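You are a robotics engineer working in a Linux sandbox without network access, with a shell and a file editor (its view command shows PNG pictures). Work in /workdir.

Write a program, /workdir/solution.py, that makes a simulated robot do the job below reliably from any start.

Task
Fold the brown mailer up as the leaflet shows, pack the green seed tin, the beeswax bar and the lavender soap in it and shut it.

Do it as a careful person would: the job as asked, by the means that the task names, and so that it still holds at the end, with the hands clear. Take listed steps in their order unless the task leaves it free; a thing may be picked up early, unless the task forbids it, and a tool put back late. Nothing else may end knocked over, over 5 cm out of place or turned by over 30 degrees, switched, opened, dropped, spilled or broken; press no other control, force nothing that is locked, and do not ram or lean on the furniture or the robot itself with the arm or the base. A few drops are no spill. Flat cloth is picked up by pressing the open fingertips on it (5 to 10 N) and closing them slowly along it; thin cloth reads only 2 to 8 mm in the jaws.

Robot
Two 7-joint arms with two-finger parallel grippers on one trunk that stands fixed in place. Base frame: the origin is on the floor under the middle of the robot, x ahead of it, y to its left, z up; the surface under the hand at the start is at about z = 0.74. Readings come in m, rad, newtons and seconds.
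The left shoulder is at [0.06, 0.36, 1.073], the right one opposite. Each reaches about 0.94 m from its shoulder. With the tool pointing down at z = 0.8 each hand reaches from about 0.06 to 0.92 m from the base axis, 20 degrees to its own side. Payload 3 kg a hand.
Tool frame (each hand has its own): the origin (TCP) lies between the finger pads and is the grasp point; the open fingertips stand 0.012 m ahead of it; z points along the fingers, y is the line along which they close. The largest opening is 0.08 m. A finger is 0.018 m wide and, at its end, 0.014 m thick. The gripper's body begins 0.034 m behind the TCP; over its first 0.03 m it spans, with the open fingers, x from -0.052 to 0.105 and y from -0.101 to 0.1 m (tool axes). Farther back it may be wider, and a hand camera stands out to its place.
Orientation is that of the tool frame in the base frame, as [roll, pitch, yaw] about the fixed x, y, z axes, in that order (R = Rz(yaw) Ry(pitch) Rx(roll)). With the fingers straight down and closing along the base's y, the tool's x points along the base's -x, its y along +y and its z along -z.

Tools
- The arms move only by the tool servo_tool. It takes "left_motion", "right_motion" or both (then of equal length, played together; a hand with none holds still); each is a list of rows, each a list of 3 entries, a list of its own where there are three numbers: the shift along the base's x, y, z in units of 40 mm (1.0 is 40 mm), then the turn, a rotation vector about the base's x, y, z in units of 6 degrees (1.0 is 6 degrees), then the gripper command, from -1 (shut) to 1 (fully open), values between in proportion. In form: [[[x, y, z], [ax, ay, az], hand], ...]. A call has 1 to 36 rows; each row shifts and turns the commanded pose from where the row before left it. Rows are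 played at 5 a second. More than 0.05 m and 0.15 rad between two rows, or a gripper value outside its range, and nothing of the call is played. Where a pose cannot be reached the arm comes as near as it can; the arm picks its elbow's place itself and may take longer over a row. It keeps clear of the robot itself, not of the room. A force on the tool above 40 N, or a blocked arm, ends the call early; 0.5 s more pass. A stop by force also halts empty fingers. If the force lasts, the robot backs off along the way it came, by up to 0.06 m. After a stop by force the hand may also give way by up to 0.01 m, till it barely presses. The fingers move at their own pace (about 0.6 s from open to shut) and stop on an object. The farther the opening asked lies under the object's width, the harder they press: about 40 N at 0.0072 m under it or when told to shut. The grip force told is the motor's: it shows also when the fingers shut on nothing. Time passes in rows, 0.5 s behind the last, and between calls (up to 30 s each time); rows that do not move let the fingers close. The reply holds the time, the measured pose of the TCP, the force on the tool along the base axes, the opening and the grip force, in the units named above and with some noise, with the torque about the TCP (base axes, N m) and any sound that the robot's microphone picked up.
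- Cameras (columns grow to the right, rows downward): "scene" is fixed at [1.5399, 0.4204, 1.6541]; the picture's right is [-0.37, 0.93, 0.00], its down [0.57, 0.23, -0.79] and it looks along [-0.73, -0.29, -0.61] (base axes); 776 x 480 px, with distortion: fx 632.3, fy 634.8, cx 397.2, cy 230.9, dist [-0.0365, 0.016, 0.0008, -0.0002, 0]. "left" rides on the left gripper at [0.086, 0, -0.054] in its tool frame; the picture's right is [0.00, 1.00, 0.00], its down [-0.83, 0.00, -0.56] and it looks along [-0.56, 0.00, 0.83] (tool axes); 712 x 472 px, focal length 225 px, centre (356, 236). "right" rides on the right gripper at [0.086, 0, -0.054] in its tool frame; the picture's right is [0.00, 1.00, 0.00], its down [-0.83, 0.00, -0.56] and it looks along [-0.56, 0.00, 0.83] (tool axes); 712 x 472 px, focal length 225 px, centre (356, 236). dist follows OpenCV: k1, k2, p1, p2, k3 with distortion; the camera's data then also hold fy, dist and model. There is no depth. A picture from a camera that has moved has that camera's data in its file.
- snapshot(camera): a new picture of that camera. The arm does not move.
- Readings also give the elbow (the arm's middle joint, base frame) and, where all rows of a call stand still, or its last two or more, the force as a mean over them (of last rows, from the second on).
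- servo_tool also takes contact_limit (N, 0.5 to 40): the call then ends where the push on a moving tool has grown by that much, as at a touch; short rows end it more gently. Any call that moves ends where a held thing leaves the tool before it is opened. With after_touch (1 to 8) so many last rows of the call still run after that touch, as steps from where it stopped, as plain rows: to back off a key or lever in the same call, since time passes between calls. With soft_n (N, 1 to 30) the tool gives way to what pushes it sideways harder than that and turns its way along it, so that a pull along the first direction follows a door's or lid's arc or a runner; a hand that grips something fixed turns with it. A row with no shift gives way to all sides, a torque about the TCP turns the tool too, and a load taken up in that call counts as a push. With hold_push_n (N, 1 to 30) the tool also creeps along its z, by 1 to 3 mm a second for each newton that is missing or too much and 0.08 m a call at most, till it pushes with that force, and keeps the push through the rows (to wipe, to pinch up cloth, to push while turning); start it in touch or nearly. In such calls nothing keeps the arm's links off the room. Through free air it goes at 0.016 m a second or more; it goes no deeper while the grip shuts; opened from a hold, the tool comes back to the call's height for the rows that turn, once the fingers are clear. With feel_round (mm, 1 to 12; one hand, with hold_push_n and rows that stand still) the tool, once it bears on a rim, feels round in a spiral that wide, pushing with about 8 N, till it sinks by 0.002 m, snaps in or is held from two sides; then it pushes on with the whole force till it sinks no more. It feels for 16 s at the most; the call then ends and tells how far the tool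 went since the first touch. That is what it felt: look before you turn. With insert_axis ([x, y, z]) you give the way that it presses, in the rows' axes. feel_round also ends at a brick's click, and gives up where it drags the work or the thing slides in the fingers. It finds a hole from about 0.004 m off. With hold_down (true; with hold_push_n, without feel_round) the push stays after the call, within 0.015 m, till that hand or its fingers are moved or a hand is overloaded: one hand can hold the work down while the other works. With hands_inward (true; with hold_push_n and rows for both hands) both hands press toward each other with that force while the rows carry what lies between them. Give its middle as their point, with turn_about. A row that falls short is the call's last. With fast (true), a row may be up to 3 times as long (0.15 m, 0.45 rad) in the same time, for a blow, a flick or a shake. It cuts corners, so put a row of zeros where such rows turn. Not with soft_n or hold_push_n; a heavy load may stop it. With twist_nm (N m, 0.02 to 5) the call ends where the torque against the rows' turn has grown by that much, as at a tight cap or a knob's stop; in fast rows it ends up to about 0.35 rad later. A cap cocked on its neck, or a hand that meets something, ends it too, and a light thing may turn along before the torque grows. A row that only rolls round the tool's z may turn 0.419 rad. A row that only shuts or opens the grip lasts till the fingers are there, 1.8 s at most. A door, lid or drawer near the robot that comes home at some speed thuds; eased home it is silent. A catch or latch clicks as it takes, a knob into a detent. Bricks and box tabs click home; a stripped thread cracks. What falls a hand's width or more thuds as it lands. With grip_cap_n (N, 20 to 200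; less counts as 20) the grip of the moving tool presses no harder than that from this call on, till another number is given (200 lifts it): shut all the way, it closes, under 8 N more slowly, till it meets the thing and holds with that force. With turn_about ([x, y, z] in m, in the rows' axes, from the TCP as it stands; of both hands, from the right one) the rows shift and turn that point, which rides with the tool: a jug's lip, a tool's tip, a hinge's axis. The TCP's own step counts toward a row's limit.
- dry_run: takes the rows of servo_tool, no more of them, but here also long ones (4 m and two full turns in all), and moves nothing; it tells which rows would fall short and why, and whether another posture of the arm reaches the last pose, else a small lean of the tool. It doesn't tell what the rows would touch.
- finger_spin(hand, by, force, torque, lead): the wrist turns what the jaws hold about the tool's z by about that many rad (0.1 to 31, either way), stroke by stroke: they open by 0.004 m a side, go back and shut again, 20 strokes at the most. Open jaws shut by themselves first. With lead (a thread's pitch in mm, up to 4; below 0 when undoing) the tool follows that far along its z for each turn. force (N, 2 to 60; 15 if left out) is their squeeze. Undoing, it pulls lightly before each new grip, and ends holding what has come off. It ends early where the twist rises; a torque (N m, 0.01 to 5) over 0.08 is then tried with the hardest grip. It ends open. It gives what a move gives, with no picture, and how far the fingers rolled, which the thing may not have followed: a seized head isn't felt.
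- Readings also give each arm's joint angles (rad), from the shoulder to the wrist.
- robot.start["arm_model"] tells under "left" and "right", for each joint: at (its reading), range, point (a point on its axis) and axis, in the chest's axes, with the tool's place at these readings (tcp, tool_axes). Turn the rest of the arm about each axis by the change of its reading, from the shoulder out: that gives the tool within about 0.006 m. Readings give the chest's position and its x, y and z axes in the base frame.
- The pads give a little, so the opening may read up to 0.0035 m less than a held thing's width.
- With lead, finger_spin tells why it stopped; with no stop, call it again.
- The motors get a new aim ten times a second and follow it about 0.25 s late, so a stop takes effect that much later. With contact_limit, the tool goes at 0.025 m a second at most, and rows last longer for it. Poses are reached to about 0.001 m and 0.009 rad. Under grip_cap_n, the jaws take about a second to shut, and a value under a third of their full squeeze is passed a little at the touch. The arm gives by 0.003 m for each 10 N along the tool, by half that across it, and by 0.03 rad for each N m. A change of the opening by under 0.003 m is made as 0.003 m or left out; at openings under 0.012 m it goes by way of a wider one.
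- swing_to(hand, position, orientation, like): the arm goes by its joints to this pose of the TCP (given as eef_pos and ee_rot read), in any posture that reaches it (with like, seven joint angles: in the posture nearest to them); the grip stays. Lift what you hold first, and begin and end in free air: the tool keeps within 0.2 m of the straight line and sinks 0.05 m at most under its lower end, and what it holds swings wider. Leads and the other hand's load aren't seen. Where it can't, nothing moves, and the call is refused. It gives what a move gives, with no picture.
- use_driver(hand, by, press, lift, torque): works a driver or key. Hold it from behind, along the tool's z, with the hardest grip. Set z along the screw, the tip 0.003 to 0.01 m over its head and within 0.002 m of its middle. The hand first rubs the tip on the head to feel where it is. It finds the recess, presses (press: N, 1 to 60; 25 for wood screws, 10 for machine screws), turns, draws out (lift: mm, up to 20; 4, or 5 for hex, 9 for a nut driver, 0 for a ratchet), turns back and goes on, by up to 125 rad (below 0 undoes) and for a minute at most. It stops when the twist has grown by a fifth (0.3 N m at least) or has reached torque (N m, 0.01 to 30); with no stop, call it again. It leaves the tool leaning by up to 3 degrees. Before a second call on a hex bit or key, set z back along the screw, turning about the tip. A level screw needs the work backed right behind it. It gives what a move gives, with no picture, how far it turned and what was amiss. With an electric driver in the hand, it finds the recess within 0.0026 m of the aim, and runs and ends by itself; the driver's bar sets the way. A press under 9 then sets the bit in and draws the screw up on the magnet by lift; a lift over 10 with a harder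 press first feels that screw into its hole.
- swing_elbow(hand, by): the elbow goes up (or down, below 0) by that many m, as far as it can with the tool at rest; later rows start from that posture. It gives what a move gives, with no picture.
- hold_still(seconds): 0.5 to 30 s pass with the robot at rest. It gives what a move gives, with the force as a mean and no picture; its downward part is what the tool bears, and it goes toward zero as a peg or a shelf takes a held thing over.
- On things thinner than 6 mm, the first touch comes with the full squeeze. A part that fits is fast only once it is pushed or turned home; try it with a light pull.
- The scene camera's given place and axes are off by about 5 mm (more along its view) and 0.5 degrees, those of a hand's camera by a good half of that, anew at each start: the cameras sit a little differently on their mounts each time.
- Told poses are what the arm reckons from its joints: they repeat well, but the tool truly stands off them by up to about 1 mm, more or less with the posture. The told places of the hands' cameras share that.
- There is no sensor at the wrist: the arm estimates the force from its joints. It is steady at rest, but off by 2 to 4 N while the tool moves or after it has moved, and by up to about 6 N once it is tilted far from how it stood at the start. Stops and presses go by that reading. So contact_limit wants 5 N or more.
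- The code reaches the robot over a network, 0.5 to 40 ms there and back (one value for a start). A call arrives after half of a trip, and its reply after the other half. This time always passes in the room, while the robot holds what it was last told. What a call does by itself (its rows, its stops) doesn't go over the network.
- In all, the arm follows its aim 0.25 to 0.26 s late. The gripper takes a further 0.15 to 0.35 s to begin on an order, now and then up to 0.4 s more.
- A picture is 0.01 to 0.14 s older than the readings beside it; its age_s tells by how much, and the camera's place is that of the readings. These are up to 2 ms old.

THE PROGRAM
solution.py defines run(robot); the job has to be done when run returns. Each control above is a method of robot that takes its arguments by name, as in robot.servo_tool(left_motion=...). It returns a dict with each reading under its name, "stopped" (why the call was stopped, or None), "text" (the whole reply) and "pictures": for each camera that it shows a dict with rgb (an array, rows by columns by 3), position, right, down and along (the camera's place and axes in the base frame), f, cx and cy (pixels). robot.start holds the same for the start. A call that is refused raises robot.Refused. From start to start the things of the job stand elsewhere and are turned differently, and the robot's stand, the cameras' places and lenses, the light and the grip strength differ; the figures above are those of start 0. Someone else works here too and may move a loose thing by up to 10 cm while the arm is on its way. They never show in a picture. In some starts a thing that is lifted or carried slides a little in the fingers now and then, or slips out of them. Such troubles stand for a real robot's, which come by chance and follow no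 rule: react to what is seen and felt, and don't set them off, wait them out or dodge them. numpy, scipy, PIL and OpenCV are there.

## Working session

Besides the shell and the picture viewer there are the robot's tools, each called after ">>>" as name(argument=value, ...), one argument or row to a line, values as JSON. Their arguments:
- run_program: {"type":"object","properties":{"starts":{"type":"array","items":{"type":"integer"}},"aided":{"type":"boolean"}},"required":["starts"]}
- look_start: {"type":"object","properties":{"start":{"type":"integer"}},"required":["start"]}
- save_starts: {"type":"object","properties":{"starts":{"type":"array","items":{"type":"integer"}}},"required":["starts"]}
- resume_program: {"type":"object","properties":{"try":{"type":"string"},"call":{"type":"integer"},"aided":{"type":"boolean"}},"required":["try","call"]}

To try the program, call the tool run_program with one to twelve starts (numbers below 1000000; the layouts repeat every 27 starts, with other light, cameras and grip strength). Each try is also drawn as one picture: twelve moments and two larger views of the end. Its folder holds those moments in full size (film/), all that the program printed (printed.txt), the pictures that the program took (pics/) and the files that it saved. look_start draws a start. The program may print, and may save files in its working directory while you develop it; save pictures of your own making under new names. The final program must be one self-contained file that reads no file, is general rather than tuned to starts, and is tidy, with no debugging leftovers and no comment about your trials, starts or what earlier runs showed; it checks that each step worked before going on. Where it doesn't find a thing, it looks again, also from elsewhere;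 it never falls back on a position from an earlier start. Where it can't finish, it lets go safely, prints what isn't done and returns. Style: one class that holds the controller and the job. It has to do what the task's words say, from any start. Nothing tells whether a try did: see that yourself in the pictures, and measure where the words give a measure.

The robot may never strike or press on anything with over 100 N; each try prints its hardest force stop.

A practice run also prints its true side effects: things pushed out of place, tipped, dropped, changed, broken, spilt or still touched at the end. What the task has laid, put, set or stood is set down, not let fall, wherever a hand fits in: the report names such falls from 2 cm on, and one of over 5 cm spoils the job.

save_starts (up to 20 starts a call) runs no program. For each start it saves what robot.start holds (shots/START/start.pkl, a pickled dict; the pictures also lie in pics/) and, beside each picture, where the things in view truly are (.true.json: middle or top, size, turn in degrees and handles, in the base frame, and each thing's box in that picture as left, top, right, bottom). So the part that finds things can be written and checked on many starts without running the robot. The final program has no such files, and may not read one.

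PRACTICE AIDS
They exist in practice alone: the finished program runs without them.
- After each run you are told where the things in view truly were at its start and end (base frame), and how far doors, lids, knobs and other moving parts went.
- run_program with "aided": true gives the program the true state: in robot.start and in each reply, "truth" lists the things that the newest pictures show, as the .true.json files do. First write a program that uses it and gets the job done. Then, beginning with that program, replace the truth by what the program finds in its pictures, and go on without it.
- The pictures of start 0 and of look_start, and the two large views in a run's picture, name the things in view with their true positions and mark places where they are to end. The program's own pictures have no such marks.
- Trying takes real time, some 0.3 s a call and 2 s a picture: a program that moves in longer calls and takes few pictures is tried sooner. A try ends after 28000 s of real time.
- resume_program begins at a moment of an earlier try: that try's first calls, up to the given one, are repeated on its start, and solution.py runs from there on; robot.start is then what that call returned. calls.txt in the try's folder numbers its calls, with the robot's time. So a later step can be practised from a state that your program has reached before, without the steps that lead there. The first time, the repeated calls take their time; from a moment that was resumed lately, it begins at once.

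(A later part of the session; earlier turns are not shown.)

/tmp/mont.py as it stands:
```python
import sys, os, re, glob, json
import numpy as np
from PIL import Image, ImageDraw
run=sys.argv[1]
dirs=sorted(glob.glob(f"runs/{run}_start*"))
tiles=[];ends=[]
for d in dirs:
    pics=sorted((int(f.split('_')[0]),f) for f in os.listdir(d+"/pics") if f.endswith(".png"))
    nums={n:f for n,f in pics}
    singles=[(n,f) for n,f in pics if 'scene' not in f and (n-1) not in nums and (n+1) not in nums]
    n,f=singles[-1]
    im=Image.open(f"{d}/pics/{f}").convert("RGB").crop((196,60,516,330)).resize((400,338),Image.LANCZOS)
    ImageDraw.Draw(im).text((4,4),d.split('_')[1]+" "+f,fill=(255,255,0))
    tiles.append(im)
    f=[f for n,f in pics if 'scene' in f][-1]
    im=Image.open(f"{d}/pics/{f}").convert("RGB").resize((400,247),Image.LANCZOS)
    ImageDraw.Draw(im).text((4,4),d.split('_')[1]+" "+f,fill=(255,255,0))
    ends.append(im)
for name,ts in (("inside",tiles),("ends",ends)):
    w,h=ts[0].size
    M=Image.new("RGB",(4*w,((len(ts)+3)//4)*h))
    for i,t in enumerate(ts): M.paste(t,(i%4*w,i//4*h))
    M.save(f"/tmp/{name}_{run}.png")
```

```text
truly, at the start (base frame, m): brown mailer middle [0.574, 0.044, 0.741], turned 178.0 degrees; green seed tin middle [0.854, 0.013, 0.748], turned 99.0 degrees; brown mailer inside top [0.574, 0.04, 0.743], turned 178.0 degrees; beeswax bar middle [0.755, -0.164, 0.748], turned 63.0 degrees; lavender soap middle [0.279, 0.073, 0.749], turned -74.0 degrees; mailer leaflet middle [0.555, -0.358, 0.873], turned 180.0 degrees; brown mailer tuck flap middle [0.565, -0.191, 0.741], turned to -0.0 degrees (shut 90.0, open 0.0); brown mailer right lid wing middle [0.465, -0.112, 0.741], turned to 0.0 degrees (shut 90.0, open 0.0);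 brown mailer lid middle [0.568, -0.116, 0.741], turned to -0.0 degrees (shut 90.0, open 0.0); brown mailer right back ear middle [0.459, -0.031, 0.741], turned to 0.0 degrees (shut 90.0, open 0.0); brown mailer back wall middle [0.571, -0.037, 0.741], turned to -0.0 degrees (shut 90.0, open 0.0); brown mailer left lid wing middle [0.671, -0.12, 0.741], turned to 0.0 degrees (shut 90.0, open 0.0); brown mailer left back ear middle [0.684, -0.04, 0.741], turned to 0.0 degrees (shut 90.0, open 0.0); brown mailer right outer wall middle [0.452, 0.049, 0.741], turned to -0.0 degrees (shut 90.0, open 0.0); brown mailer front wall middle [0.578, 0.124, 0.741], turned to 0.0 degrees (shut 90.0, open 0.0); brown mailer right wall top middle [0.42, 0.05, 0.741], turned to -0.0 degrees (shut 90.0, open 0.0)
truly, at the end (base frame, m): brown mailer middle [0.562, 0.087, 0.741], turned 0.0 degrees; brown mailer left wall top middle [0.472, 0.088, 0.8], turned to 90.3 degrees (shut 90.0, open 0.0); brown mailer back wall middle [0.562, 0.138, 0.771], turned to 90.6 degrees (shut 90.0, open 0.0); mailer leaflet middle [0.555, -0.358, 0.873], turned 180.0 degrees; brown mailer front wall middle [0.561, 0.035, 0.77], turned to 89.3 degrees (shut 90.0, open 0.0); brown mailer lid middle [0.562, 0.088, 0.798], turned to 91.5 degrees (shut 90.0, open 0.0); brown mailer tuck flap middle [0.562, 0.039, 0.77], turned to 88.0 degrees (shut 90.0, open 0.0); brown mailer left inner wall middle [0.475, 0.088, 0.771], turned to 89.0 degrees (shut 90.0, open 0.0); brown mailer left outer wall middle [0.468, 0.088, 0.771], turned to 89.5 degrees (shut 90.0, open 0.0); brown mailer right wall top middle [0.652, 0.087, 0.8], turned to 89.8 degrees (shut 90.0, open 0.0); brown mailer right lid wing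 middle [0.644, 0.088, 0.777], turned to 90.6 degrees (shut 90.0, open 0.0); brown mailer right inner wall middle [0.648, 0.087, 0.771], turned to 89.4 degrees (shut 90.0, open 0.0); brown mailer right outer wall middle [0.655, 0.087, 0.771], turned to 89.5 degrees (shut 90.0, open 0.0)
truly, parts that move: brown mailer tuck flap turns from 90 (shut) to 0 (open) degrees: -0 at the start, -1 to 116.7 on the way, 88 at the end; brown mailer right lid wing turns from 90 (shut) to 0 (open) degrees: 0 at the start, -0.9 to 153.6 on the way, 90.6 at the end; brown mailer lid turns from 90 (shut) to 0 (open) degrees: -0 at the start, -46.1 to 91.5 on the way, 91.5 at the end; brown mailer right back ear turns from 90 (shut) to 0 (open) degrees: 0 at the start, -37.9 to 163 on the way, 89.5 at the end; brown mailer back wall turns from 90 (shut) to 0 (open) degrees: -0 at the start, -0 to 150.5 on the way, 90.6 at the end; brown mailer left lid wing turns from 90 (shut) to 0 (open) degrees: 0 at the start, 0 to 155.8 on the way, 92.9 at the end; brown mailer left back ear turns from 90 (shut) to 0 (open) degrees: 0 at the start, -37.9 to 164.2 on the way, 89.4 at the end; brown mailer right outer wall turns from 90 (shut) to 0 (open) degrees: -0 at the start, -0 to 90.6 on the way, 89.5 at the end
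The mailer is folded, packed and shut.

start 127: the program ran to its end; ended at 1160 s after 661 calls; force stops 0; side effects: none; picture: runs/101_start127/film.png
truly, at the start (base frame, m): brown mailer middle [0.56, 0.09, 0.741], turned -171.0 degrees; green seed tin middle [0.852, -0.109, 0.748], turned -169.0 degrees; brown mailer inside top [0.561, 0.086, 0.743], turned -171.0 degrees; beeswax bar middle [0.875, -0.016, 0.748], turned 159.0 degrees; lavender soap middle [0.286, 0.109, 0.749], turned -126.0 degrees; mailer leaflet middle [0.698, -0.326, 0.873], turned -179.0 degrees; brown mailer tuck flap middle [0.598, -0.142, 0.741], turned to -0.0 degrees (shut 90.0, open 0.0); brown mailer right lid wing middle [0.484, -0.085, 0.741], turned to 0.0 degrees (shut 90.0, open 0.0); brown mailer lid middle [0.586, -0.068, 0.741], turned to -0.0 degrees (shut 90.0, open 0.0); brown mailer left lid wing middle [0.688, -0.052, 0.741], turned to 0.0 degrees (shut 90.0, open 0.0); brown mailer back wall middle [0.573, 0.01, 0.741], turned to -0.0 degrees (shut 90.0, open 0.0); brown mailer right back ear middle [0.462, -0.006, 0.741], turned to 0.0 degrees (shut 90.0, open 0.0); brown mailer front wall middle [0.547, 0.169, 0.741], turned to 0.0 degrees (shut 90.0, open 0.0); brown mailer right front ear middle [0.437, 0.15, 0.741], turned to -0.0 degrees (shut 90.0, open 0.0); brown mailer left front ear middle [0.659, 0.186, 0.741], turned to -0.0 degrees (shut 90.0, open 0.0); brown mailer left back ear middle [0.684, 0.029, 0.741], turned to 0.0 degrees (shut 90.0, open 0.0)
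truly, at the end (base frame, m): brown mailer middle [0.56, 0.08, 0.741], turned 1.0 degrees; brown mailer left wall top middle [0.47, 0.079, 0.8], turned to 90.3 degrees (shut 90.0, open 0.0); brown mailer back wall middle [0.56, 0.131, 0.771], turned to 90.3 degrees (shut 90.0, open 0.0); brown mailer lid middle [0.56, 0.081, 0.798], turned to 91.5 degrees (shut 90.0, open 0.0); brown mailer front wall middle [0.561, 0.028, 0.77], turned to 89.3 degrees (shut 90.0, open 0.0); brown mailer tuck flap middle [0.561, 0.032, 0.771], turned to 88.0 degrees (shut 90.0, open 0.0); brown mailer left lid wing middle [0.479, 0.081, 0.777], turned to 92.7 degrees (shut 90.0, open 0.0); brown mailer left outer wall middle [0.467, 0.079, 0.771], turned to 89.5 degrees (shut 90.0, open 0.0); brown mailer right wall top middle [0.651, 0.081, 0.8], turned to 89.0 degrees (shut 90.0, open 0.0); mailer leaflet middle [0.698, -0.326, 0.873], turned -179.0 degrees; brown mailer right inner wall middle [0.647, 0.081, 0.771], turned to 90.3 degrees (shut 90.0, open 0.0); brown mailer right outer wall middle [0.654, 0.081, 0.771], turned to 89.5 degrees (shut 90.0, open 0.0)
truly, parts that move: brown mailer tuck flap turns from 90 (shut) to 0 (open) degrees: -0 at the start, -1.2 to 115.8 on the way, 88 at the end; brown mailer right lid wing turns from 90 (shut) to 0 (open) degrees: 0 at the start, -1.1 to 155.9 on the way, 92.8 at the end; brown mailer lid turns from 90 (shut) to 0 (open) degrees: -0 at the start, -46.5 to 91.5 on the way, 91.5 at the end; brown mailer left lid wing turns from 90 (shut) to 0 (open) degrees: 0 at the start, -0.2 to 157.5 on the way, 92.7 at the end; brown mailer back wall turns from 90 (shut) to 0 (open) degrees: -0 at the start, -0 to 152.3 on the way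, 90.3 at the end; brown mailer right back ear turns from 90 (shut) to 0 (open) degrees: 0 at the start, -44.7 to 163.8 on the way, 89.5 at the end; brown mailer front wall turns from 90 (shut) to 0 (open) degrees: 0 at the start, 0 to 144.8 on the way, 89.3 at the end; brown mailer right front ear turns from 90 (shut) to 0 (open) degrees: -0 at the start, -18.9 to 162.4 on the way, 89.4 at the end
The mailer is folded, packed and shut.

start 128: the program ran to its end; ended at 1073 s after 619 calls; force stops 0; side effects: none; picture: runs/101_start128/film.png
truly, at the start (base frame, m): brown mailer middle [0.517, 0.049, 0.741], turned -123.0 degrees; green seed tin middle [0.803, -0.132, 0.748], turned 101.0 degrees; brown mailer inside top [0.52, 0.047, 0.743], turned -123.0 degrees; beeswax bar middle [0.912, 0.123, 0.748], turned 3.0 degrees; lavender soap middle [0.271, 0.072, 0.749], turned 176.0 degrees; brown mailer left front ear middle [0.511, 0.186, 0.741], turned to -0.0 degrees (shut 90.0, open 0.0); brown mailer left inner wall middle [0.618, 0.206, 0.741], turned to -0.0 degrees (shut 90.0, open 0.0); brown mailer left wall top middle [0.601, 0.179, 0.741], turned to -0.0 degrees (shut 90.0, open 0.0); mailer leaflet middle [0.645, -0.333, 0.873], turned -172.0 degrees; brown mailer right back ear middle [0.522, -0.088, 0.741], turned to 0.0 degrees (shut 90.0, open 0.0); brown mailer right lid wing middle [0.595, -0.124, 0.741], turned to 0.0 degrees (shut 90.0, open 0.0); brown mailer left outer wall middle [0.583, 0.152, 0.741], turned to -0.0 degrees (shut 90.0, open 0.0); brown mailer right inner wall middle [0.416, -0.108, 0.741], turned to -0.0 degrees (shut 90.0, open 0.0); brown mailer right wall top middle [0.433, -0.081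, 0.741], turned to -0.0 degrees (shut 90.0, open 0.0); brown mailer right outer wall middle [0.451, -0.054, 0.741], turned to -0.0 degrees (shut 90.0, open 0.0); brown mailer front wall middle [0.45, 0.093, 0.741], turned to 0.0 degrees (shut 90.0, open 0.0)
truly, at the end (base frame, m): brown mailer middle [0.559, 0.082, 0.741], turned 0.0 degrees; brown mailer left wall top middle [0.469, 0.082, 0.799], turned to 91.3 degrees (shut 90.0, open 0.0); brown mailer back wall middle [0.559, 0.133, 0.771], turned to 90.4 degrees (shut 90.0, open 0.0); brown mailer lid middle [0.559, 0.083, 0.798], turned to 91.5 degrees (shut 90.0, open 0.0); brown mailer front wall middle [0.559, 0.03, 0.77], turned to 89.2 degrees (shut 90.0, open 0.0); brown mailer tuck flap middle [0.559, 0.034, 0.771], turned to 88.0 degrees (shut 90.0, open 0.0); mailer leaflet middle [0.645, -0.333, 0.873], turned -172.0 degrees; brown mailer left inner wall middle [0.473, 0.082, 0.771], turned to 88.0 degrees (shut 90.0, open 0.0); brown mailer left outer wall middle [0.466, 0.082, 0.771], turned to 89.5 degrees (shut 90.0, open 0.0); brown mailer right wall top middle [0.649, 0.083, 0.799], turned to 90.8 degrees (shut 90.0, open 0.0); brown mailer right lid wing middle [0.64, 0.084, 0.777], turned to 93.8 degrees (shut 90.0, open 0.0); brown mailer right inner wall middle [0.646, 0.083, 0.771], turned to 88.5 degrees (shut 90.0, open 0.0); brown mailer right outer wall middle [0.653, 0.083, 0.771], turned to 89.5 degrees (shut 90.0, open 0.0)
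truly, parts that move: brown mailer left front ear turns from 90 (shut) to 0 (open) degrees: -0 at the start, -20.1 to 161.6 on the way, 89.4 at the end; brown mailer left inner wall turns from 90 (shut) to 0 (open) degrees: -0 at the start, -0.6 to 99.7 on the way, 88 at the end; brown mailer left wall top turns from 90 (shut) to 0 (open) degrees: -0 at the start, -0.5 to 97.2 on the way, 91.3 at the end; brown mailer right back ear turns from 90 (shut) to 0 (open) degrees: 0 at the start, -44 to 165.1 on the way, 89.5 at the end; brown mailer right lid wing turns from 90 (shut) to 0 (open) degrees: 0 at the start, -0.8 to 157.4 on the way, 93.8 at the end; brown mailer left outer wall turns from 90 (shut) to 0 (open) degrees: -0 at the start, -0 to 90.9 on the way, 89.5 at the end; brown mailer right inner wall turns from 90 (shut) to 0 (open) degrees: -0 at the start, -0 to 109.9 on the way, 88.5 at the end; brown mailer right wall top turns from 90 (shut) to 0 (open) degrees: -0 at the start, -0 to 98.8 on the way, 90.8 at the end
The mailer is folded, packed and shut.

start 129: the program ran to its end; ended at 1079 s after 627 calls; force stops 1, the hardest at 40 N; side effects: none; picture: runs/101_start129/film.png
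truly, at the start (base frame, m): brown mailer middle [0.64, -0.021, 0.741], turned 88.0 degrees; green seed tin middle [0.847, 0.008, 0.748], turned -87.0 degrees; brown mailer inside top [0.636, -0.021, 0.743], turned 88.0 degrees; beeswax bar middle [0.806, -0.156, 0.748], turned 3.0 degrees; lavender soap middle [0.292, 0.092, 0.749], turned 43.0 degrees; mailer leaflet middle [0.632, -0.396, 0.873], turned -172.0 degrees; brown mailer left inner wall middle [0.632, -0.208, 0.741], turned to -0.0 degrees (shut 90.0, open 0.0); brown mailer left wall top middle [0.634, -0.176, 0.741], turned to -0.0 degrees (shut 90.0, open 0.0); brown mailer left outer wall middle [0.635, -0.144, 0.741], turned to -0.0 degrees (shut 90.0, open 0.0); brown mailer left back ear middle [0.556, -0.13, 0.741], turned to 0.0 degrees (shut 90.0, open 0.0); brown mailer right inner wall middle [0.648, 0.165, 0.741], turned to -0.0 degrees (shut 90.0, open 0.0); brown mailer right wall top middle [0.647, 0.133, 0.741], turned to -0.0 degrees (shut 90.0, open 0.0); brown mailer left front ear middle [0.714, -0.137, 0.741], turned to -0.0 degrees (shut 90.0, open 0.0); brown mailer right outer wall middle [0.646, 0.101, 0.741], turned to -0.0 degrees (shut 90.0, open 0.0); brown mailer right back ear middle [0.566, 0.094, 0.741], turned to 0.0 degrees (shut 90.0, open 0.0); brown mailer left lid wing middle [0.476, -0.118, 0.741], turned to 0.0 degrees (shut 90.0, open 0.0)
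truly, at the end (base frame, m): brown mailer left wall top middle [0.473, 0.027, 0.8], turned to 89.8 degrees (shut 90.0, open 0.0); brown mailer back wall middle [0.565, 0.076, 0.771], turned to 90.8 degrees (shut 90.0, open 0.0); brown mailer front wall middle [0.562, -0.027, 0.77], turned to 89.4 degrees (shut 90.0, open 0.0); brown mailer tuck flap middle [0.562, -0.023, 0.77], turned to 88.0 degrees (shut 90.0, open 0.0); brown mailer lid middle [0.563, 0.026, 0.797], turned to 91.5 degrees (shut 90.0, open 0.0); mailer leaflet middle [0.632, -0.396, 0.873], turned -172.0 degrees; brown mailer left lid wing middle [0.482, 0.029, 0.776], turned to 91.1 degrees (shut 90.0, open 0.0); brown mailer left outer wall middle [0.47, 0.028, 0.771], turned to 89.5 degrees (shut 90.0, open 0.0); brown mailer right wall top middle [0.654, 0.023, 0.8], turned to 90.3 degrees (shut 90.0, open 0.0); brown mailer right inner wall middle [0.65, 0.023, 0.771], turned to 88.9 degrees (shut 90.0, open 0.0); brown mailer right outer wall middle [0.657, 0.023, 0.771], turned to 89.5 degrees (shut 90.0, open 0.0)
truly, parts that move: brown mailer left inner wall turns from 90 (shut) to 0 (open) degrees: -0 at the start, -0 to 107.3 on the way, 89.5 at the end; brown mailer left wall top turns from 90 (shut) to 0 (open) degrees: -0 at the start, -0 to 93.7 on the way, 89.8 at the end; brown mailer left outer wall turns from 90 (shut) to 0 (open) degrees: -0 at the start, -0 to 90.7 on the way, 89.5 at the end; brown mailer left back ear turns from 90 (shut) to 0 (open) degrees: 0 at the start, -34.3 to 163.2 on the way, 89.5 at the end; brown mailer right inner wall turns from 90 (shut) to 0 (open) degrees: -0 at the start, -0 to 100.3 on the way, 88.9 at the end; brown mailer right wall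 top turns from 90 (shut) to 0 (open) degrees: -0 at the start, -0 to 98.9 on the way, 90.3 at the end; brown mailer left front ear turns from 90 (shut) to 0 (open) degrees: -0 at the start, -28.1 to 164.3 on the way, 89.4 at the end; brown mailer right outer wall turns from 90 (shut) to 0 (open) degrees: -0 at the start, -0 to 90.6 on the way, 89.5 at the end
The mailer is folded, packed and shut.

start 130: the program ran to its end; ended at 1136 s after 661 calls; force stops 0; side effects: none; picture: runs/101_start130/film.png
truly, at the start (base frame, m): brown mailer middle [0.56, -0.015, 0.741], turned 165.0 degrees; green seed tin middle [0.812, 0.056, 0.748], turned -166.0 degrees; brown mailer inside top [0.558, -0.019, 0.743], turned 165.0 degrees; beeswax bar middle [0.827, -0.177, 0.748], turned -148.0 degrees; lavender soap middle [0.308, -0.119, 0.749], turned -3.0 degrees; mailer leaflet middle [0.553, -0.383, 0.873], turned 175.0 degrees; brown mailer tuck flap middle [0.499, -0.242, 0.741], turned to -0.0 degrees (shut 90.0, open 0.0); brown mailer left lid wing middle [0.618, -0.196, 0.741], turned to 0.0 degrees (shut 90.0, open 0.0); brown mailer lid middle [0.518, -0.169, 0.741], turned to -0.0 degrees (shut 90.0, open 0.0); brown mailer back wall middle [0.539, -0.093, 0.741], turned to -0.0 degrees (shut 90.0, open 0.0); brown mailer left back ear middle [0.648, -0.121, 0.741], turned to 0.0 degrees (shut 90.0, open 0.0); brown mailer right lid wing middle [0.419, -0.143, 0.741], turned to 0.0 degrees (shut 90.0, open 0.0); brown mailer right front ear middle [0.471, 0.09, 0.741], turned to -0.0 degrees (shut 90.0, open 0.0); brown mailer front wall middle [0.58, 0.062, 0.741], turned to 0.0 degrees (shut 90.0, open 0.0); brown mailer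 right back ear middle [0.43, -0.063, 0.741], turned to 0.0 degrees (shut 90.0, open 0.0); brown mailer right outer wall middle [0.441, 0.016, 0.741], turned to -0.0 degrees (shut 90.0, open 0.0)
truly, at the end (base frame, m): mailer leaflet middle [0.553, -0.383, 0.873], turned 175.0 degrees; brown mailer left wall top middle [0.47, 0.033, 0.8], turned to 89.3 degrees (shut 90.0, open 0.0); brown mailer back wall middle [0.559, 0.085, 0.771], turned to 90.7 degrees (shut 90.0, open 0.0); brown mailer lid middle [0.56, 0.035, 0.798], turned to 91.5 degrees (shut 90.0, open 0.0); brown mailer front wall middle [0.561, -0.018, 0.77], turned to 89.4 degrees (shut 90.0, open 0.0); brown mailer tuck flap middle [0.561, -0.015, 0.77], turned to 88.0 degrees (shut 90.0, open 0.0); brown mailer left inner wall middle [0.474, 0.033, 0.771], turned to 90.0 degrees (shut 90.0, open 0.0); brown mailer left outer wall middle [0.467, 0.033, 0.771], turned to 89.5 degrees (shut 90.0, open 0.0); brown mailer right wall top middle [0.65, 0.035, 0.8], turned to 89.7 degrees (shut 90.0, open 0.0); brown mailer right lid wing middle [0.641, 0.036, 0.777], turned to 93.7 degrees (shut 90.0, open 0.0); brown mailer right inner wall middle [0.646, 0.035, 0.771], turned to 89.6 degrees (shut 90.0, open 0.0); brown mailer right outer wall middle [0.654, 0.035, 0.771], turned to 89.5 degrees (shut 90.0, open 0.0)
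truly, parts that move: brown mailer tuck flap turns from 90 (shut) to 0 (open) degrees: -0 at the start, -0.8 to 116.9 on the way, 88 at the end; brown mailer left lid wing turns from 90 (shut) to 0 (open) degrees: 0 at the start, 0 to 152 on the way, 90.5 at the end; brown mailer lid turns from 90 (shut) to 0 (open) degrees: -0 at the start, -48.3 to 91.5 on the way, 91.5 at the end; brown mailer back wall turns from 90 (shut) to 0 (open) degrees: -0 at the start, -0 to 150.5 on the way, 90.7 at the end; brown mailer left back ear turns from 90 (shut) to 0 (open) degrees: 0 at the start, -38.2 to 165 on the way, 89.4 at the end; brown mailer right lid wing turns from 90 (shut) to 0 (open) degrees: 0 at the start, -0.8 to 158.1 on the way, 93.7 at the end; brown mailer right front ear turns from 90 (shut) to 0 (open) degrees: -0 at the start, -21.4 to 161.3 on the way, 89.4 at the end; brown mailer front wall turns from 90 (shut) to 0 (open) degrees: 0 at the start, 0 to 145.7 on the way, 89.4 at the end
packing the beeswax bar: stopped (right hand): the held thing left the tool; the commanded pose is now the measured one
The mailer is folded, packed and shut.

start 142: the program ran to its end; ended at 1214 s after 700 calls; force stops 1, the hardest at 40 N; side effects: none; picture: runs/101_start142/film.png
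truly, at the start (base frame, m): brown mailer middle [0.551, 0.177, 0.741], turned -148.0 degrees; green seed tin middle [0.932, 0.212, 0.748], turned -115.0 degrees; brown mailer inside top [0.553, 0.174, 0.743], turned -148.0 degrees; beeswax bar middle [0.81, -0.023, 0.748], turned -38.0 degrees; lavender soap middle [0.354, 0.256, 0.749], turned -130.0 degrees; mailer leaflet middle [0.539, -0.217, 0.873], turned 179.0 degrees; brown mailer front wall middle [0.508, 0.245, 0.741], turned to 0.0 degrees (shut 90.0, open 0.0); brown mailer right lid wing middle [0.55, -0.013, 0.741], turned to 0.0 degrees (shut 90.0, open 0.0); brown mailer right front ear middle [0.414, 0.184, 0.741], turned to -0.0 degrees (shut 90.0, open 0.0); brown mailer right back ear middle [0.499, 0.05, 0.741], turned to 0.0 degrees (shut 90.0, open 0.0); brown mailer left front ear middle [0.604, 0.304, 0.741], turned to -0.0 degrees (shut 90.0, open 0.0); brown mailer right inner wall middle [0.394, 0.077, 0.741], turned to -0.0 degrees (shut 90.0, open 0.0); brown mailer right wall top middle [0.421, 0.094, 0.741], turned to -0.0 degrees (shut 90.0, open 0.0); brown mailer right outer wall middle [0.448, 0.112, 0.741], turned to -0.0 degrees (shut 90.0, open 0.0); brown mailer lid middle [0.637, 0.043, 0.741], turned to -0.0 degrees (shut 90.0, open 0.0); brown mailer tuck flap middle [0.677, -0.021, 0.741], turned to -0.0 degrees (shut 90.0, open 0.0)
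truly, at the end (base frame, m): brown mailer middle [0.535, 0.127, 0.741], turned 0.0 degrees; mailer leaflet middle [0.539, -0.217, 0.873], turned 179.0 degrees; brown mailer left wall top middle [0.445, 0.128, 0.799], turned to 90.7 degrees (shut 90.0, open 0.0); brown mailer back wall middle [0.535, 0.178, 0.771], turned to 91.1 degrees (shut 90.0, open 0.0); brown mailer front wall middle [0.535, 0.076, 0.77], turned to 89.4 degrees (shut 90.0, open 0.0); brown mailer lid middle [0.535, 0.128, 0.797], turned to 91.5 degrees (shut 90.0, open 0.0); brown mailer left inner wall middle [0.449, 0.128, 0.771], turned to 88.6 degrees (shut 90.0, open 0.0); brown mailer left outer wall middle [0.442, 0.128, 0.771], turned to 89.5 degrees (shut 90.0, open 0.0); brown mailer right wall top middle [0.625, 0.127, 0.8], turned to 89.6 degrees (shut 90.0, open 0.0); brown mailer right inner wall middle [0.622, 0.127, 0.771], turned to 89.7 degrees (shut 90.0, open 0.0); brown mailer right outer wall middle [0.629, 0.127, 0.771], turned to 89.5 degrees (shut 90.0, open 0.0)
truly, parts that move: brown mailer front wall turns from 90 (shut) to 0 (open) degrees: 0 at the start, 0 to 144.4 on the way, 89.4 at the end; brown mailer right lid wing turns from 90 (shut) to 0 (open) degrees: 0 at the start, -1.2 to 160.2 on the way, 94.9 at the end; brown mailer right front ear turns from 90 (shut) to 0 (open) degrees: -0 at the start, -18 to 161.3 on the way, 89.4 at the end; brown mailer right back ear turns from 90 (shut) to 0 (open) degrees: 0 at the start, -47.7 to 164.5 on the way, 89.5 at the end; brown mailer left front ear turns from 90 (shut) to 0 (open) degrees: -0 at the start, -18 to 159.3 on the way, 89.4 at the end; brown mailer right inner wall turns from 90 (shut) to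 0 (open) degrees: -0 at the start, -0 to 109.1 on the way, 89.7 at the end; brown mailer right wall top turns from 90 (shut) to 0 (open) degrees: -0 at the start, -0 to 98.9 on the way, 89.6 at the end; brown mailer right outer wall turns from 90 (shut) to 0 (open) degrees: -0 at the start, -0 to 90.6 on the way, 89.5 at the end
The mailer is folded, packed and shut.
```

```bash
cd /workdir && python3 /tmp/mont.py 101; ls /tmp/*101*.png
```

```text
/tmp/ends_101.png
/tmp/inside_101.png
```

View /tmp/inside_101.png

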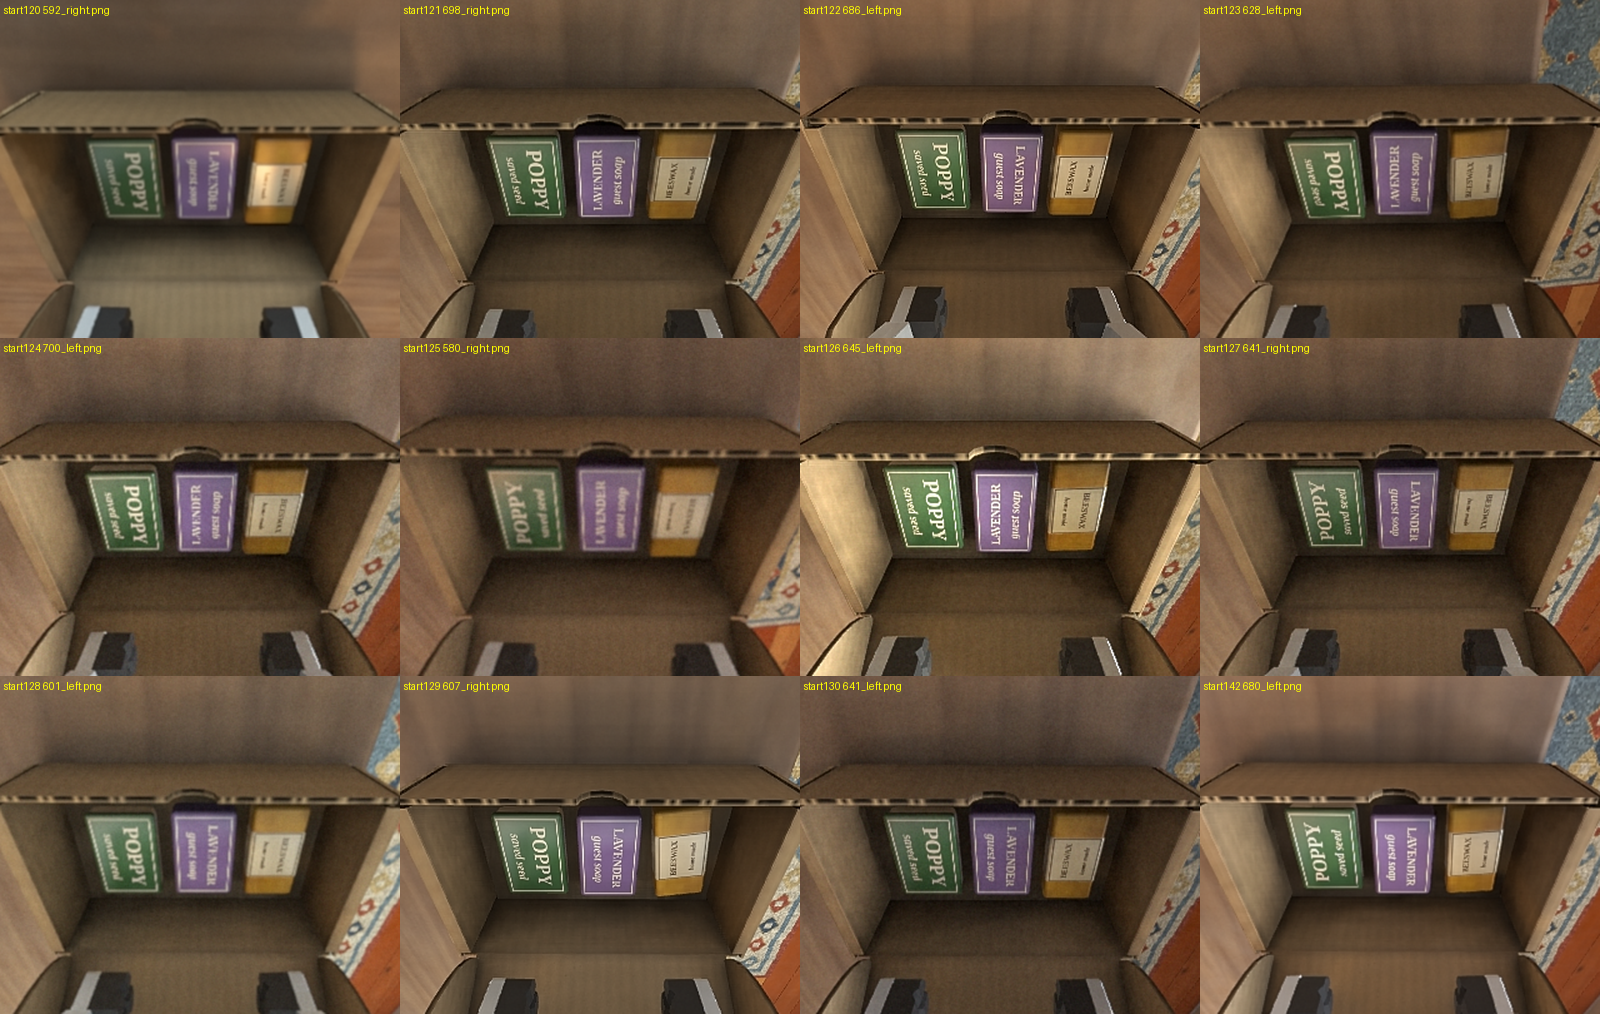

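View /tmp/ends_101.png

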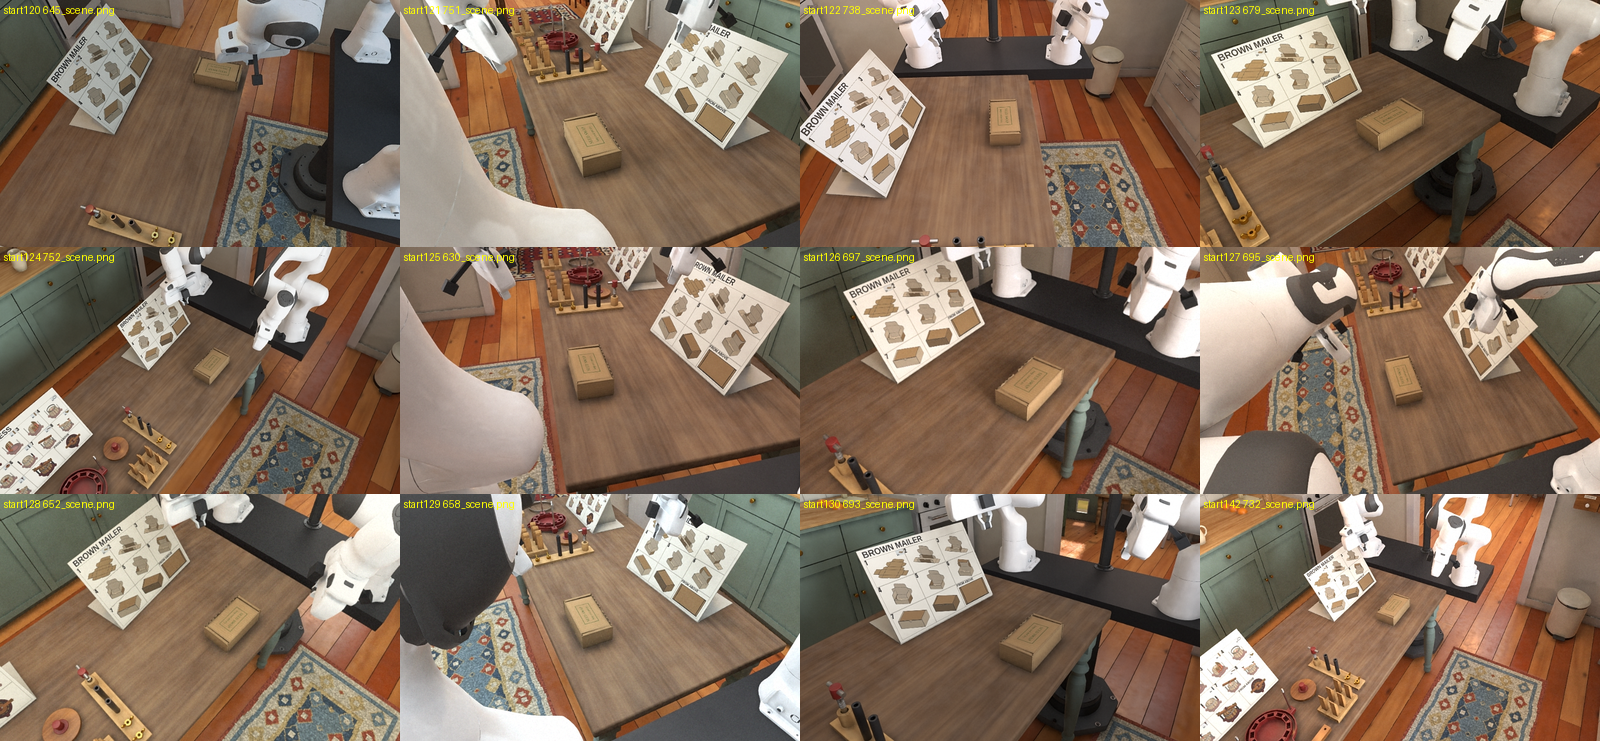

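>>> run_program(
  starts=[144,145,146,158,159,160,161,162,164,166,167,170],
  aided=false,
)

```text
start 144: the program ran to its end; ended at 1192 s after 719 calls; force stops 2, the hardest at 40 N; side effects: none; picture: runs/102_start144/film.png
truly, at the start (base frame, m): brown mailer middle [0.645, 0.033, 0.741], turned 118.0 degrees; green seed tin middle [0.846, 0.139, 0.748], turned -104.0 degrees; brown mailer inside top [0.642, 0.031, 0.743], turned 118.0 degrees; beeswax bar middle [0.857, -0.001, 0.748], turned -124.0 degrees; lavender soap middle [0.301, 0.101, 0.749], turned -35.0 degrees; mailer leaflet middle [0.616, -0.362, 0.873], turned -177.0 degrees; brown mailer left inner wall middle [0.734, -0.131, 0.741], turned to -0.0 degrees (shut 90.0, open 0.0); brown mailer left wall top middle [0.719, -0.103, 0.741], turned to -0.0 degrees (shut 90.0, open 0.0); brown mailer left back ear middle [0.629, -0.103, 0.741], turned to 0.0 degrees (shut 90.0, open 0.0); brown mailer left outer wall middle [0.703, -0.074, 0.741], turned to -0.0 degrees (shut 90.0, open 0.0); brown mailer left lid wing middle [0.554, -0.133, 0.741], turned to 0.0 degrees (shut 90.0, open 0.0); brown mailer left front ear middle [0.768, -0.028, 0.741], turned to -0.0 degrees (shut 90.0, open 0.0); brown mailer right inner wall middle [0.557, 0.197, 0.741], turned to -0.0 degrees (shut 90.0, open 0.0); brown mailer back wall middle [0.574, -0.005, 0.741], turned to -0.0 degrees (shut 90.0, open 0.0); brown mailer right wall top middle [0.572, 0.17, 0.741], turned to -0.0 degrees (shut 90.0, open 0.0); brown mailer lid middle [0.505, -0.042, 0.741], turned to -0.0 degrees (shut 90.0, open 0.0)
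truly, at the end (base frame, m): brown mailer middle [0.563, 0.081, 0.741], turned 0.0 degrees; brown mailer left wall top middle [0.472, 0.082, 0.8], turned to 89.9 degrees (shut 90.0, open 0.0); brown mailer back wall middle [0.563, 0.132, 0.771], turned to 90.9 degrees (shut 90.0, open 0.0); brown mailer front wall middle [0.562, 0.029, 0.77], turned to 89.4 degrees (shut 90.0, open 0.0); brown mailer lid middle [0.563, 0.082, 0.797], turned to 91.5 degrees (shut 90.0, open 0.0); mailer leaflet middle [0.616, -0.362, 0.873], turned -177.0 degrees; brown mailer left inner wall middle [0.476, 0.082, 0.771], turned to 89.4 degrees (shut 90.0, open 0.0); brown mailer left outer wall middle [0.469, 0.082, 0.771], turned to 89.5 degrees (shut 90.0, open 0.0); brown mailer right wall top middle [0.653, 0.08, 0.8], turned to 88.8 degrees (shut 90.0, open 0.0); brown mailer right lid wing middle [0.644, 0.082, 0.776], turned to 92.2 degrees (shut 90.0, open 0.0); brown mailer right inner wall middle [0.649, 0.08, 0.771], turned to 90.5 degrees (shut 90.0, open 0.0); brown mailer right outer wall middle [0.656, 0.08, 0.771], turned to 89.5 degrees (shut 90.0, open 0.0)
truly, parts that move: brown mailer left inner wall turns from 90 (shut) to 0 (open) degrees: -0 at the start, -0 to 104.6 on the way, 89.4 at the end; brown mailer left wall top turns from 90 (shut) to 0 (open) degrees: -0 at the start, -0 to 94.2 on the way, 89.9 at the end; brown mailer left back ear turns from 90 (shut) to 0 (open) degrees: 0 at the start, -35.9 to 162.5 on the way, 89.5 at the end; brown mailer left outer wall turns from 90 (shut) to 0 (open) degrees: -0 at the start, -0 to 90.7 on the way, 89.5 at the end; brown mailer left lid wing turns from 90 (shut) to 0 (open) degrees: 0 at the start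, -0.1 to 157.8 on the way, 94 at the end; brown mailer left front ear turns from 90 (shut) to 0 (open) degrees: -0 at the start, -28.1 to 165.1 on the way, 89.4 at the end; brown mailer right inner wall turns from 90 (shut) to 0 (open) degrees: -0 at the start, -0.1 to 108.9 on the way, 90.5 at the end; brown mailer back wall turns from 90 (shut) to 0 (open) degrees: -0 at the start, -0 to 150.1 on the way, 90.9 at the end
making room: stopped in row 2 (left hand): the force on the tool passed its limit at 40 N (the readings are from after the stop); the commanded pose is now the measured one
packing the green seed tin: stopped (right hand): the held thing left the tool; the commanded pose is now the measured one
packing the beeswax bar: stopped (left hand): the held thing left the tool; the commanded pose is now the measured one
The mailer is folded, packed and shut.

start 145: the program ran to its end; ended at 1316 s after 774 calls; force stops 3, the hardest at 40 N; side effects: none; picture: runs/102_start145/film.png
truly, at the start (base frame, m): brown mailer middle [0.545, 0.191, 0.741], turned 180.0 degrees; green seed tin middle [0.851, 0.013, 0.748], turned 18.0 degrees; brown mailer inside top [0.545, 0.187, 0.743], turned 180.0 degrees; beeswax bar middle [0.904, 0.13, 0.748], turned 138.0 degrees; lavender soap middle [0.284, 0.092, 0.749], turned 176.0 degrees; mailer leaflet middle [0.582, -0.213, 0.873], turned -179.0 degrees; brown mailer tuck flap middle [0.545, -0.044, 0.741], turned to -0.0 degrees (shut 90.0, open 0.0); brown mailer front wall middle [0.545, 0.271, 0.741], turned to 0.0 degrees (shut 90.0, open 0.0); brown mailer right front ear middle [0.433, 0.27, 0.741], turned to -0.0 degrees (shut 90.0, open 0.0); brown mailer left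 lid wing middle [0.648, 0.031, 0.741], turned to 0.0 degrees (shut 90.0, open 0.0); brown mailer lid middle [0.545, 0.032, 0.741], turned to -0.0 degrees (shut 90.0, open 0.0); brown mailer left front ear middle [0.658, 0.27, 0.741], turned to -0.0 degrees (shut 90.0, open 0.0); brown mailer right outer wall middle [0.423, 0.191, 0.741], turned to -0.0 degrees (shut 90.0, open 0.0); brown mailer right wall top middle [0.391, 0.191, 0.741], turned to -0.0 degrees (shut 90.0, open 0.0); brown mailer right inner wall middle [0.359, 0.191, 0.741], turned to -0.0 degrees (shut 90.0, open 0.0); brown mailer right lid wing middle [0.442, 0.031, 0.741], turned to 0.0 degrees (shut 90.0, open 0.0)
truly, at the end (base frame, m): brown mailer middle [0.54, 0.135, 0.741], turned -2.0 degrees; mailer leaflet middle [0.582, -0.213, 0.873], turned -179.0 degrees; brown mailer left wall top middle [0.45, 0.139, 0.8], turned to 90.3 degrees (shut 90.0, open 0.0); brown mailer back wall middle [0.542, 0.187, 0.771], turned to 90.7 degrees (shut 90.0, open 0.0); brown mailer front wall middle [0.538, 0.084, 0.77], turned to 89.3 degrees (shut 90.0, open 0.0); brown mailer tuck flap middle [0.538, 0.087, 0.771], turned to 88.3 degrees (shut 90.0, open 0.0); brown mailer lid middle [0.54, 0.136, 0.798], turned to 91.2 degrees (shut 90.0, open 0.0); brown mailer left inner wall middle [0.454, 0.138, 0.771], turned to 89.0 degrees (shut 90.0, open 0.0); brown mailer left outer wall middle [0.446, 0.139, 0.771], turned to 89.5 degrees (shut 90.0, open 0.0); brown mailer right wall top middle [0.63, 0.132, 0.8], turned to 88.5 degrees (shut 90.0, open 0.0); brown mailer right lid wing middle [0.621, 0.134, 0.777], turned to 93.8 degrees (shut 90.0, open 0.0); brown mailer right inner wall middle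 [0.626, 0.132, 0.772], turned to 90.7 degrees (shut 90.0, open 0.0); brown mailer right outer wall middle [0.633, 0.132, 0.771], turned to 89.5 degrees (shut 90.0, open 0.0)
truly, parts that move: brown mailer tuck flap turns from 90 (shut) to 0 (open) degrees: -0 at the start, -3.3 to 117 on the way, 88.3 at the end; brown mailer front wall turns from 90 (shut) to 0 (open) degrees: 0 at the start, 0 to 144.5 on the way, 89.3 at the end; brown mailer right front ear turns from 90 (shut) to 0 (open) degrees: -0 at the start, -18.2 to 160.3 on the way, 89.4 at the end; brown mailer left lid wing turns from 90 (shut) to 0 (open) degrees: 0 at the start, -0.1 to 159.8 on the way, 95 at the end; brown mailer lid turns from 90 (shut) to 0 (open) degrees: -0 at the start, -46.4 to 91.2 on the way, 91.2 at the end; brown mailer left front ear turns from 90 (shut) to 0 (open) degrees: -0 at the start, -18.2 to 159.4 on the way, 89.4 at the end; brown mailer right outer wall turns from 90 (shut) to 0 (open) degrees: -0 at the start, -0 to 90.6 on the way, 89.5 at the end; brown mailer right wall top turns from 90 (shut) to 0 (open) degrees: -0 at the start, -1 to 99.3 on the way, 88.5 at the end
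locking the left wall: stopped in row 1 (left hand): the force on the tool passed its limit at 40 N (the readings are from after the stop); the commanded pose is now the measured one
The mailer is folded, packed and shut.

start 146: the program ran to its end; ended at 1465 s after 915 calls; force stops 8, the hardest at 40 N; side effects: none; picture: runs/102_start146/film.png
truly, at the start (base frame, m): brown mailer middle [0.576, 0.144, 0.741], turned 179.0 degrees; green seed tin middle [0.823, -0.004, 0.748], turned -89.0 degrees; brown mailer inside top [0.576, 0.14, 0.743], turned 179.0 degrees; beeswax bar middle [0.896, 0.141, 0.748], turned 151.0 degrees; lavender soap middle [0.303, 0.074, 0.749], turned 75.0 degrees; mailer leaflet middle [0.539, -0.228, 0.873], turned 173.0 degrees; brown mailer right lid wing middle [0.47, -0.014, 0.741], turned to 0.0 degrees (shut 90.0, open 0.0); brown mailer front wall middle [0.577, 0.224, 0.741], turned to 0.0 degrees (shut 90.0, open 0.0); brown mailer right back ear middle [0.462, 0.067, 0.741], turned to 0.0 degrees (shut 90.0, open 0.0); brown mailer tuck flap middle [0.572, -0.09, 0.741], turned to -0.0 degrees (shut 90.0, open 0.0); brown mailer lid middle [0.573, -0.015, 0.741], turned to -0.0 degrees (shut 90.0, open 0.0); brown mailer right front ear middle [0.465, 0.225, 0.741], turned to -0.0 degrees (shut 90.0, open 0.0); brown mailer left front ear middle [0.69, 0.221, 0.741], turned to -0.0 degrees (shut 90.0, open 0.0); brown mailer right wall top middle [0.421, 0.147, 0.741], turned to -0.0 degrees (shut 90.0, open 0.0); brown mailer right inner wall middle [0.39, 0.147, 0.741], turned to -0.0 degrees (shut 90.0, open 0.0); brown mailer back wall middle [0.575, 0.063, 0.741], turned to -0.0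 degrees (shut 90.0, open 0.0)
truly, at the end (base frame, m): brown mailer middle [0.549, 0.126, 0.741], turned 0.0 degrees; mailer leaflet middle [0.545, -0.254, 0.873], turned 178.0 degrees; brown mailer left wall top middle [0.459, 0.126, 0.8], turned to 89.8 degrees (shut 90.0, open 0.0); brown mailer back wall middle [0.549, 0.177, 0.771], turned to 90.8 degrees (shut 90.0, open 0.0); brown mailer front wall middle [0.549, 0.074, 0.77], turned to 89.4 degrees (shut 90.0, open 0.0); brown mailer lid middle [0.549, 0.127, 0.798], turned to 91.5 degrees (shut 90.0, open 0.0); brown mailer tuck flap middle [0.549, 0.077, 0.77], turned to 88.0 degrees (shut 90.0, open 0.0); brown mailer left inner wall middle [0.462, 0.126, 0.771], turned to 89.4 degrees (shut 90.0, open 0.0); brown mailer left outer wall middle [0.455, 0.126, 0.771], turned to 89.5 degrees (shut 90.0, open 0.0); brown mailer right wall top middle [0.639, 0.126, 0.8], turned to 90.4 degrees (shut 90.0, open 0.0); brown mailer right lid wing middle [0.629, 0.127, 0.776], turned to 93.9 degrees (shut 90.0, open 0.0); brown mailer right inner wall middle [0.635, 0.126, 0.771], turned to 88.9 degrees (shut 90.0, open 0.0); brown mailer right outer wall middle [0.642, 0.126, 0.771], turned to 89.5 degrees (shut 90.0, open 0.0)
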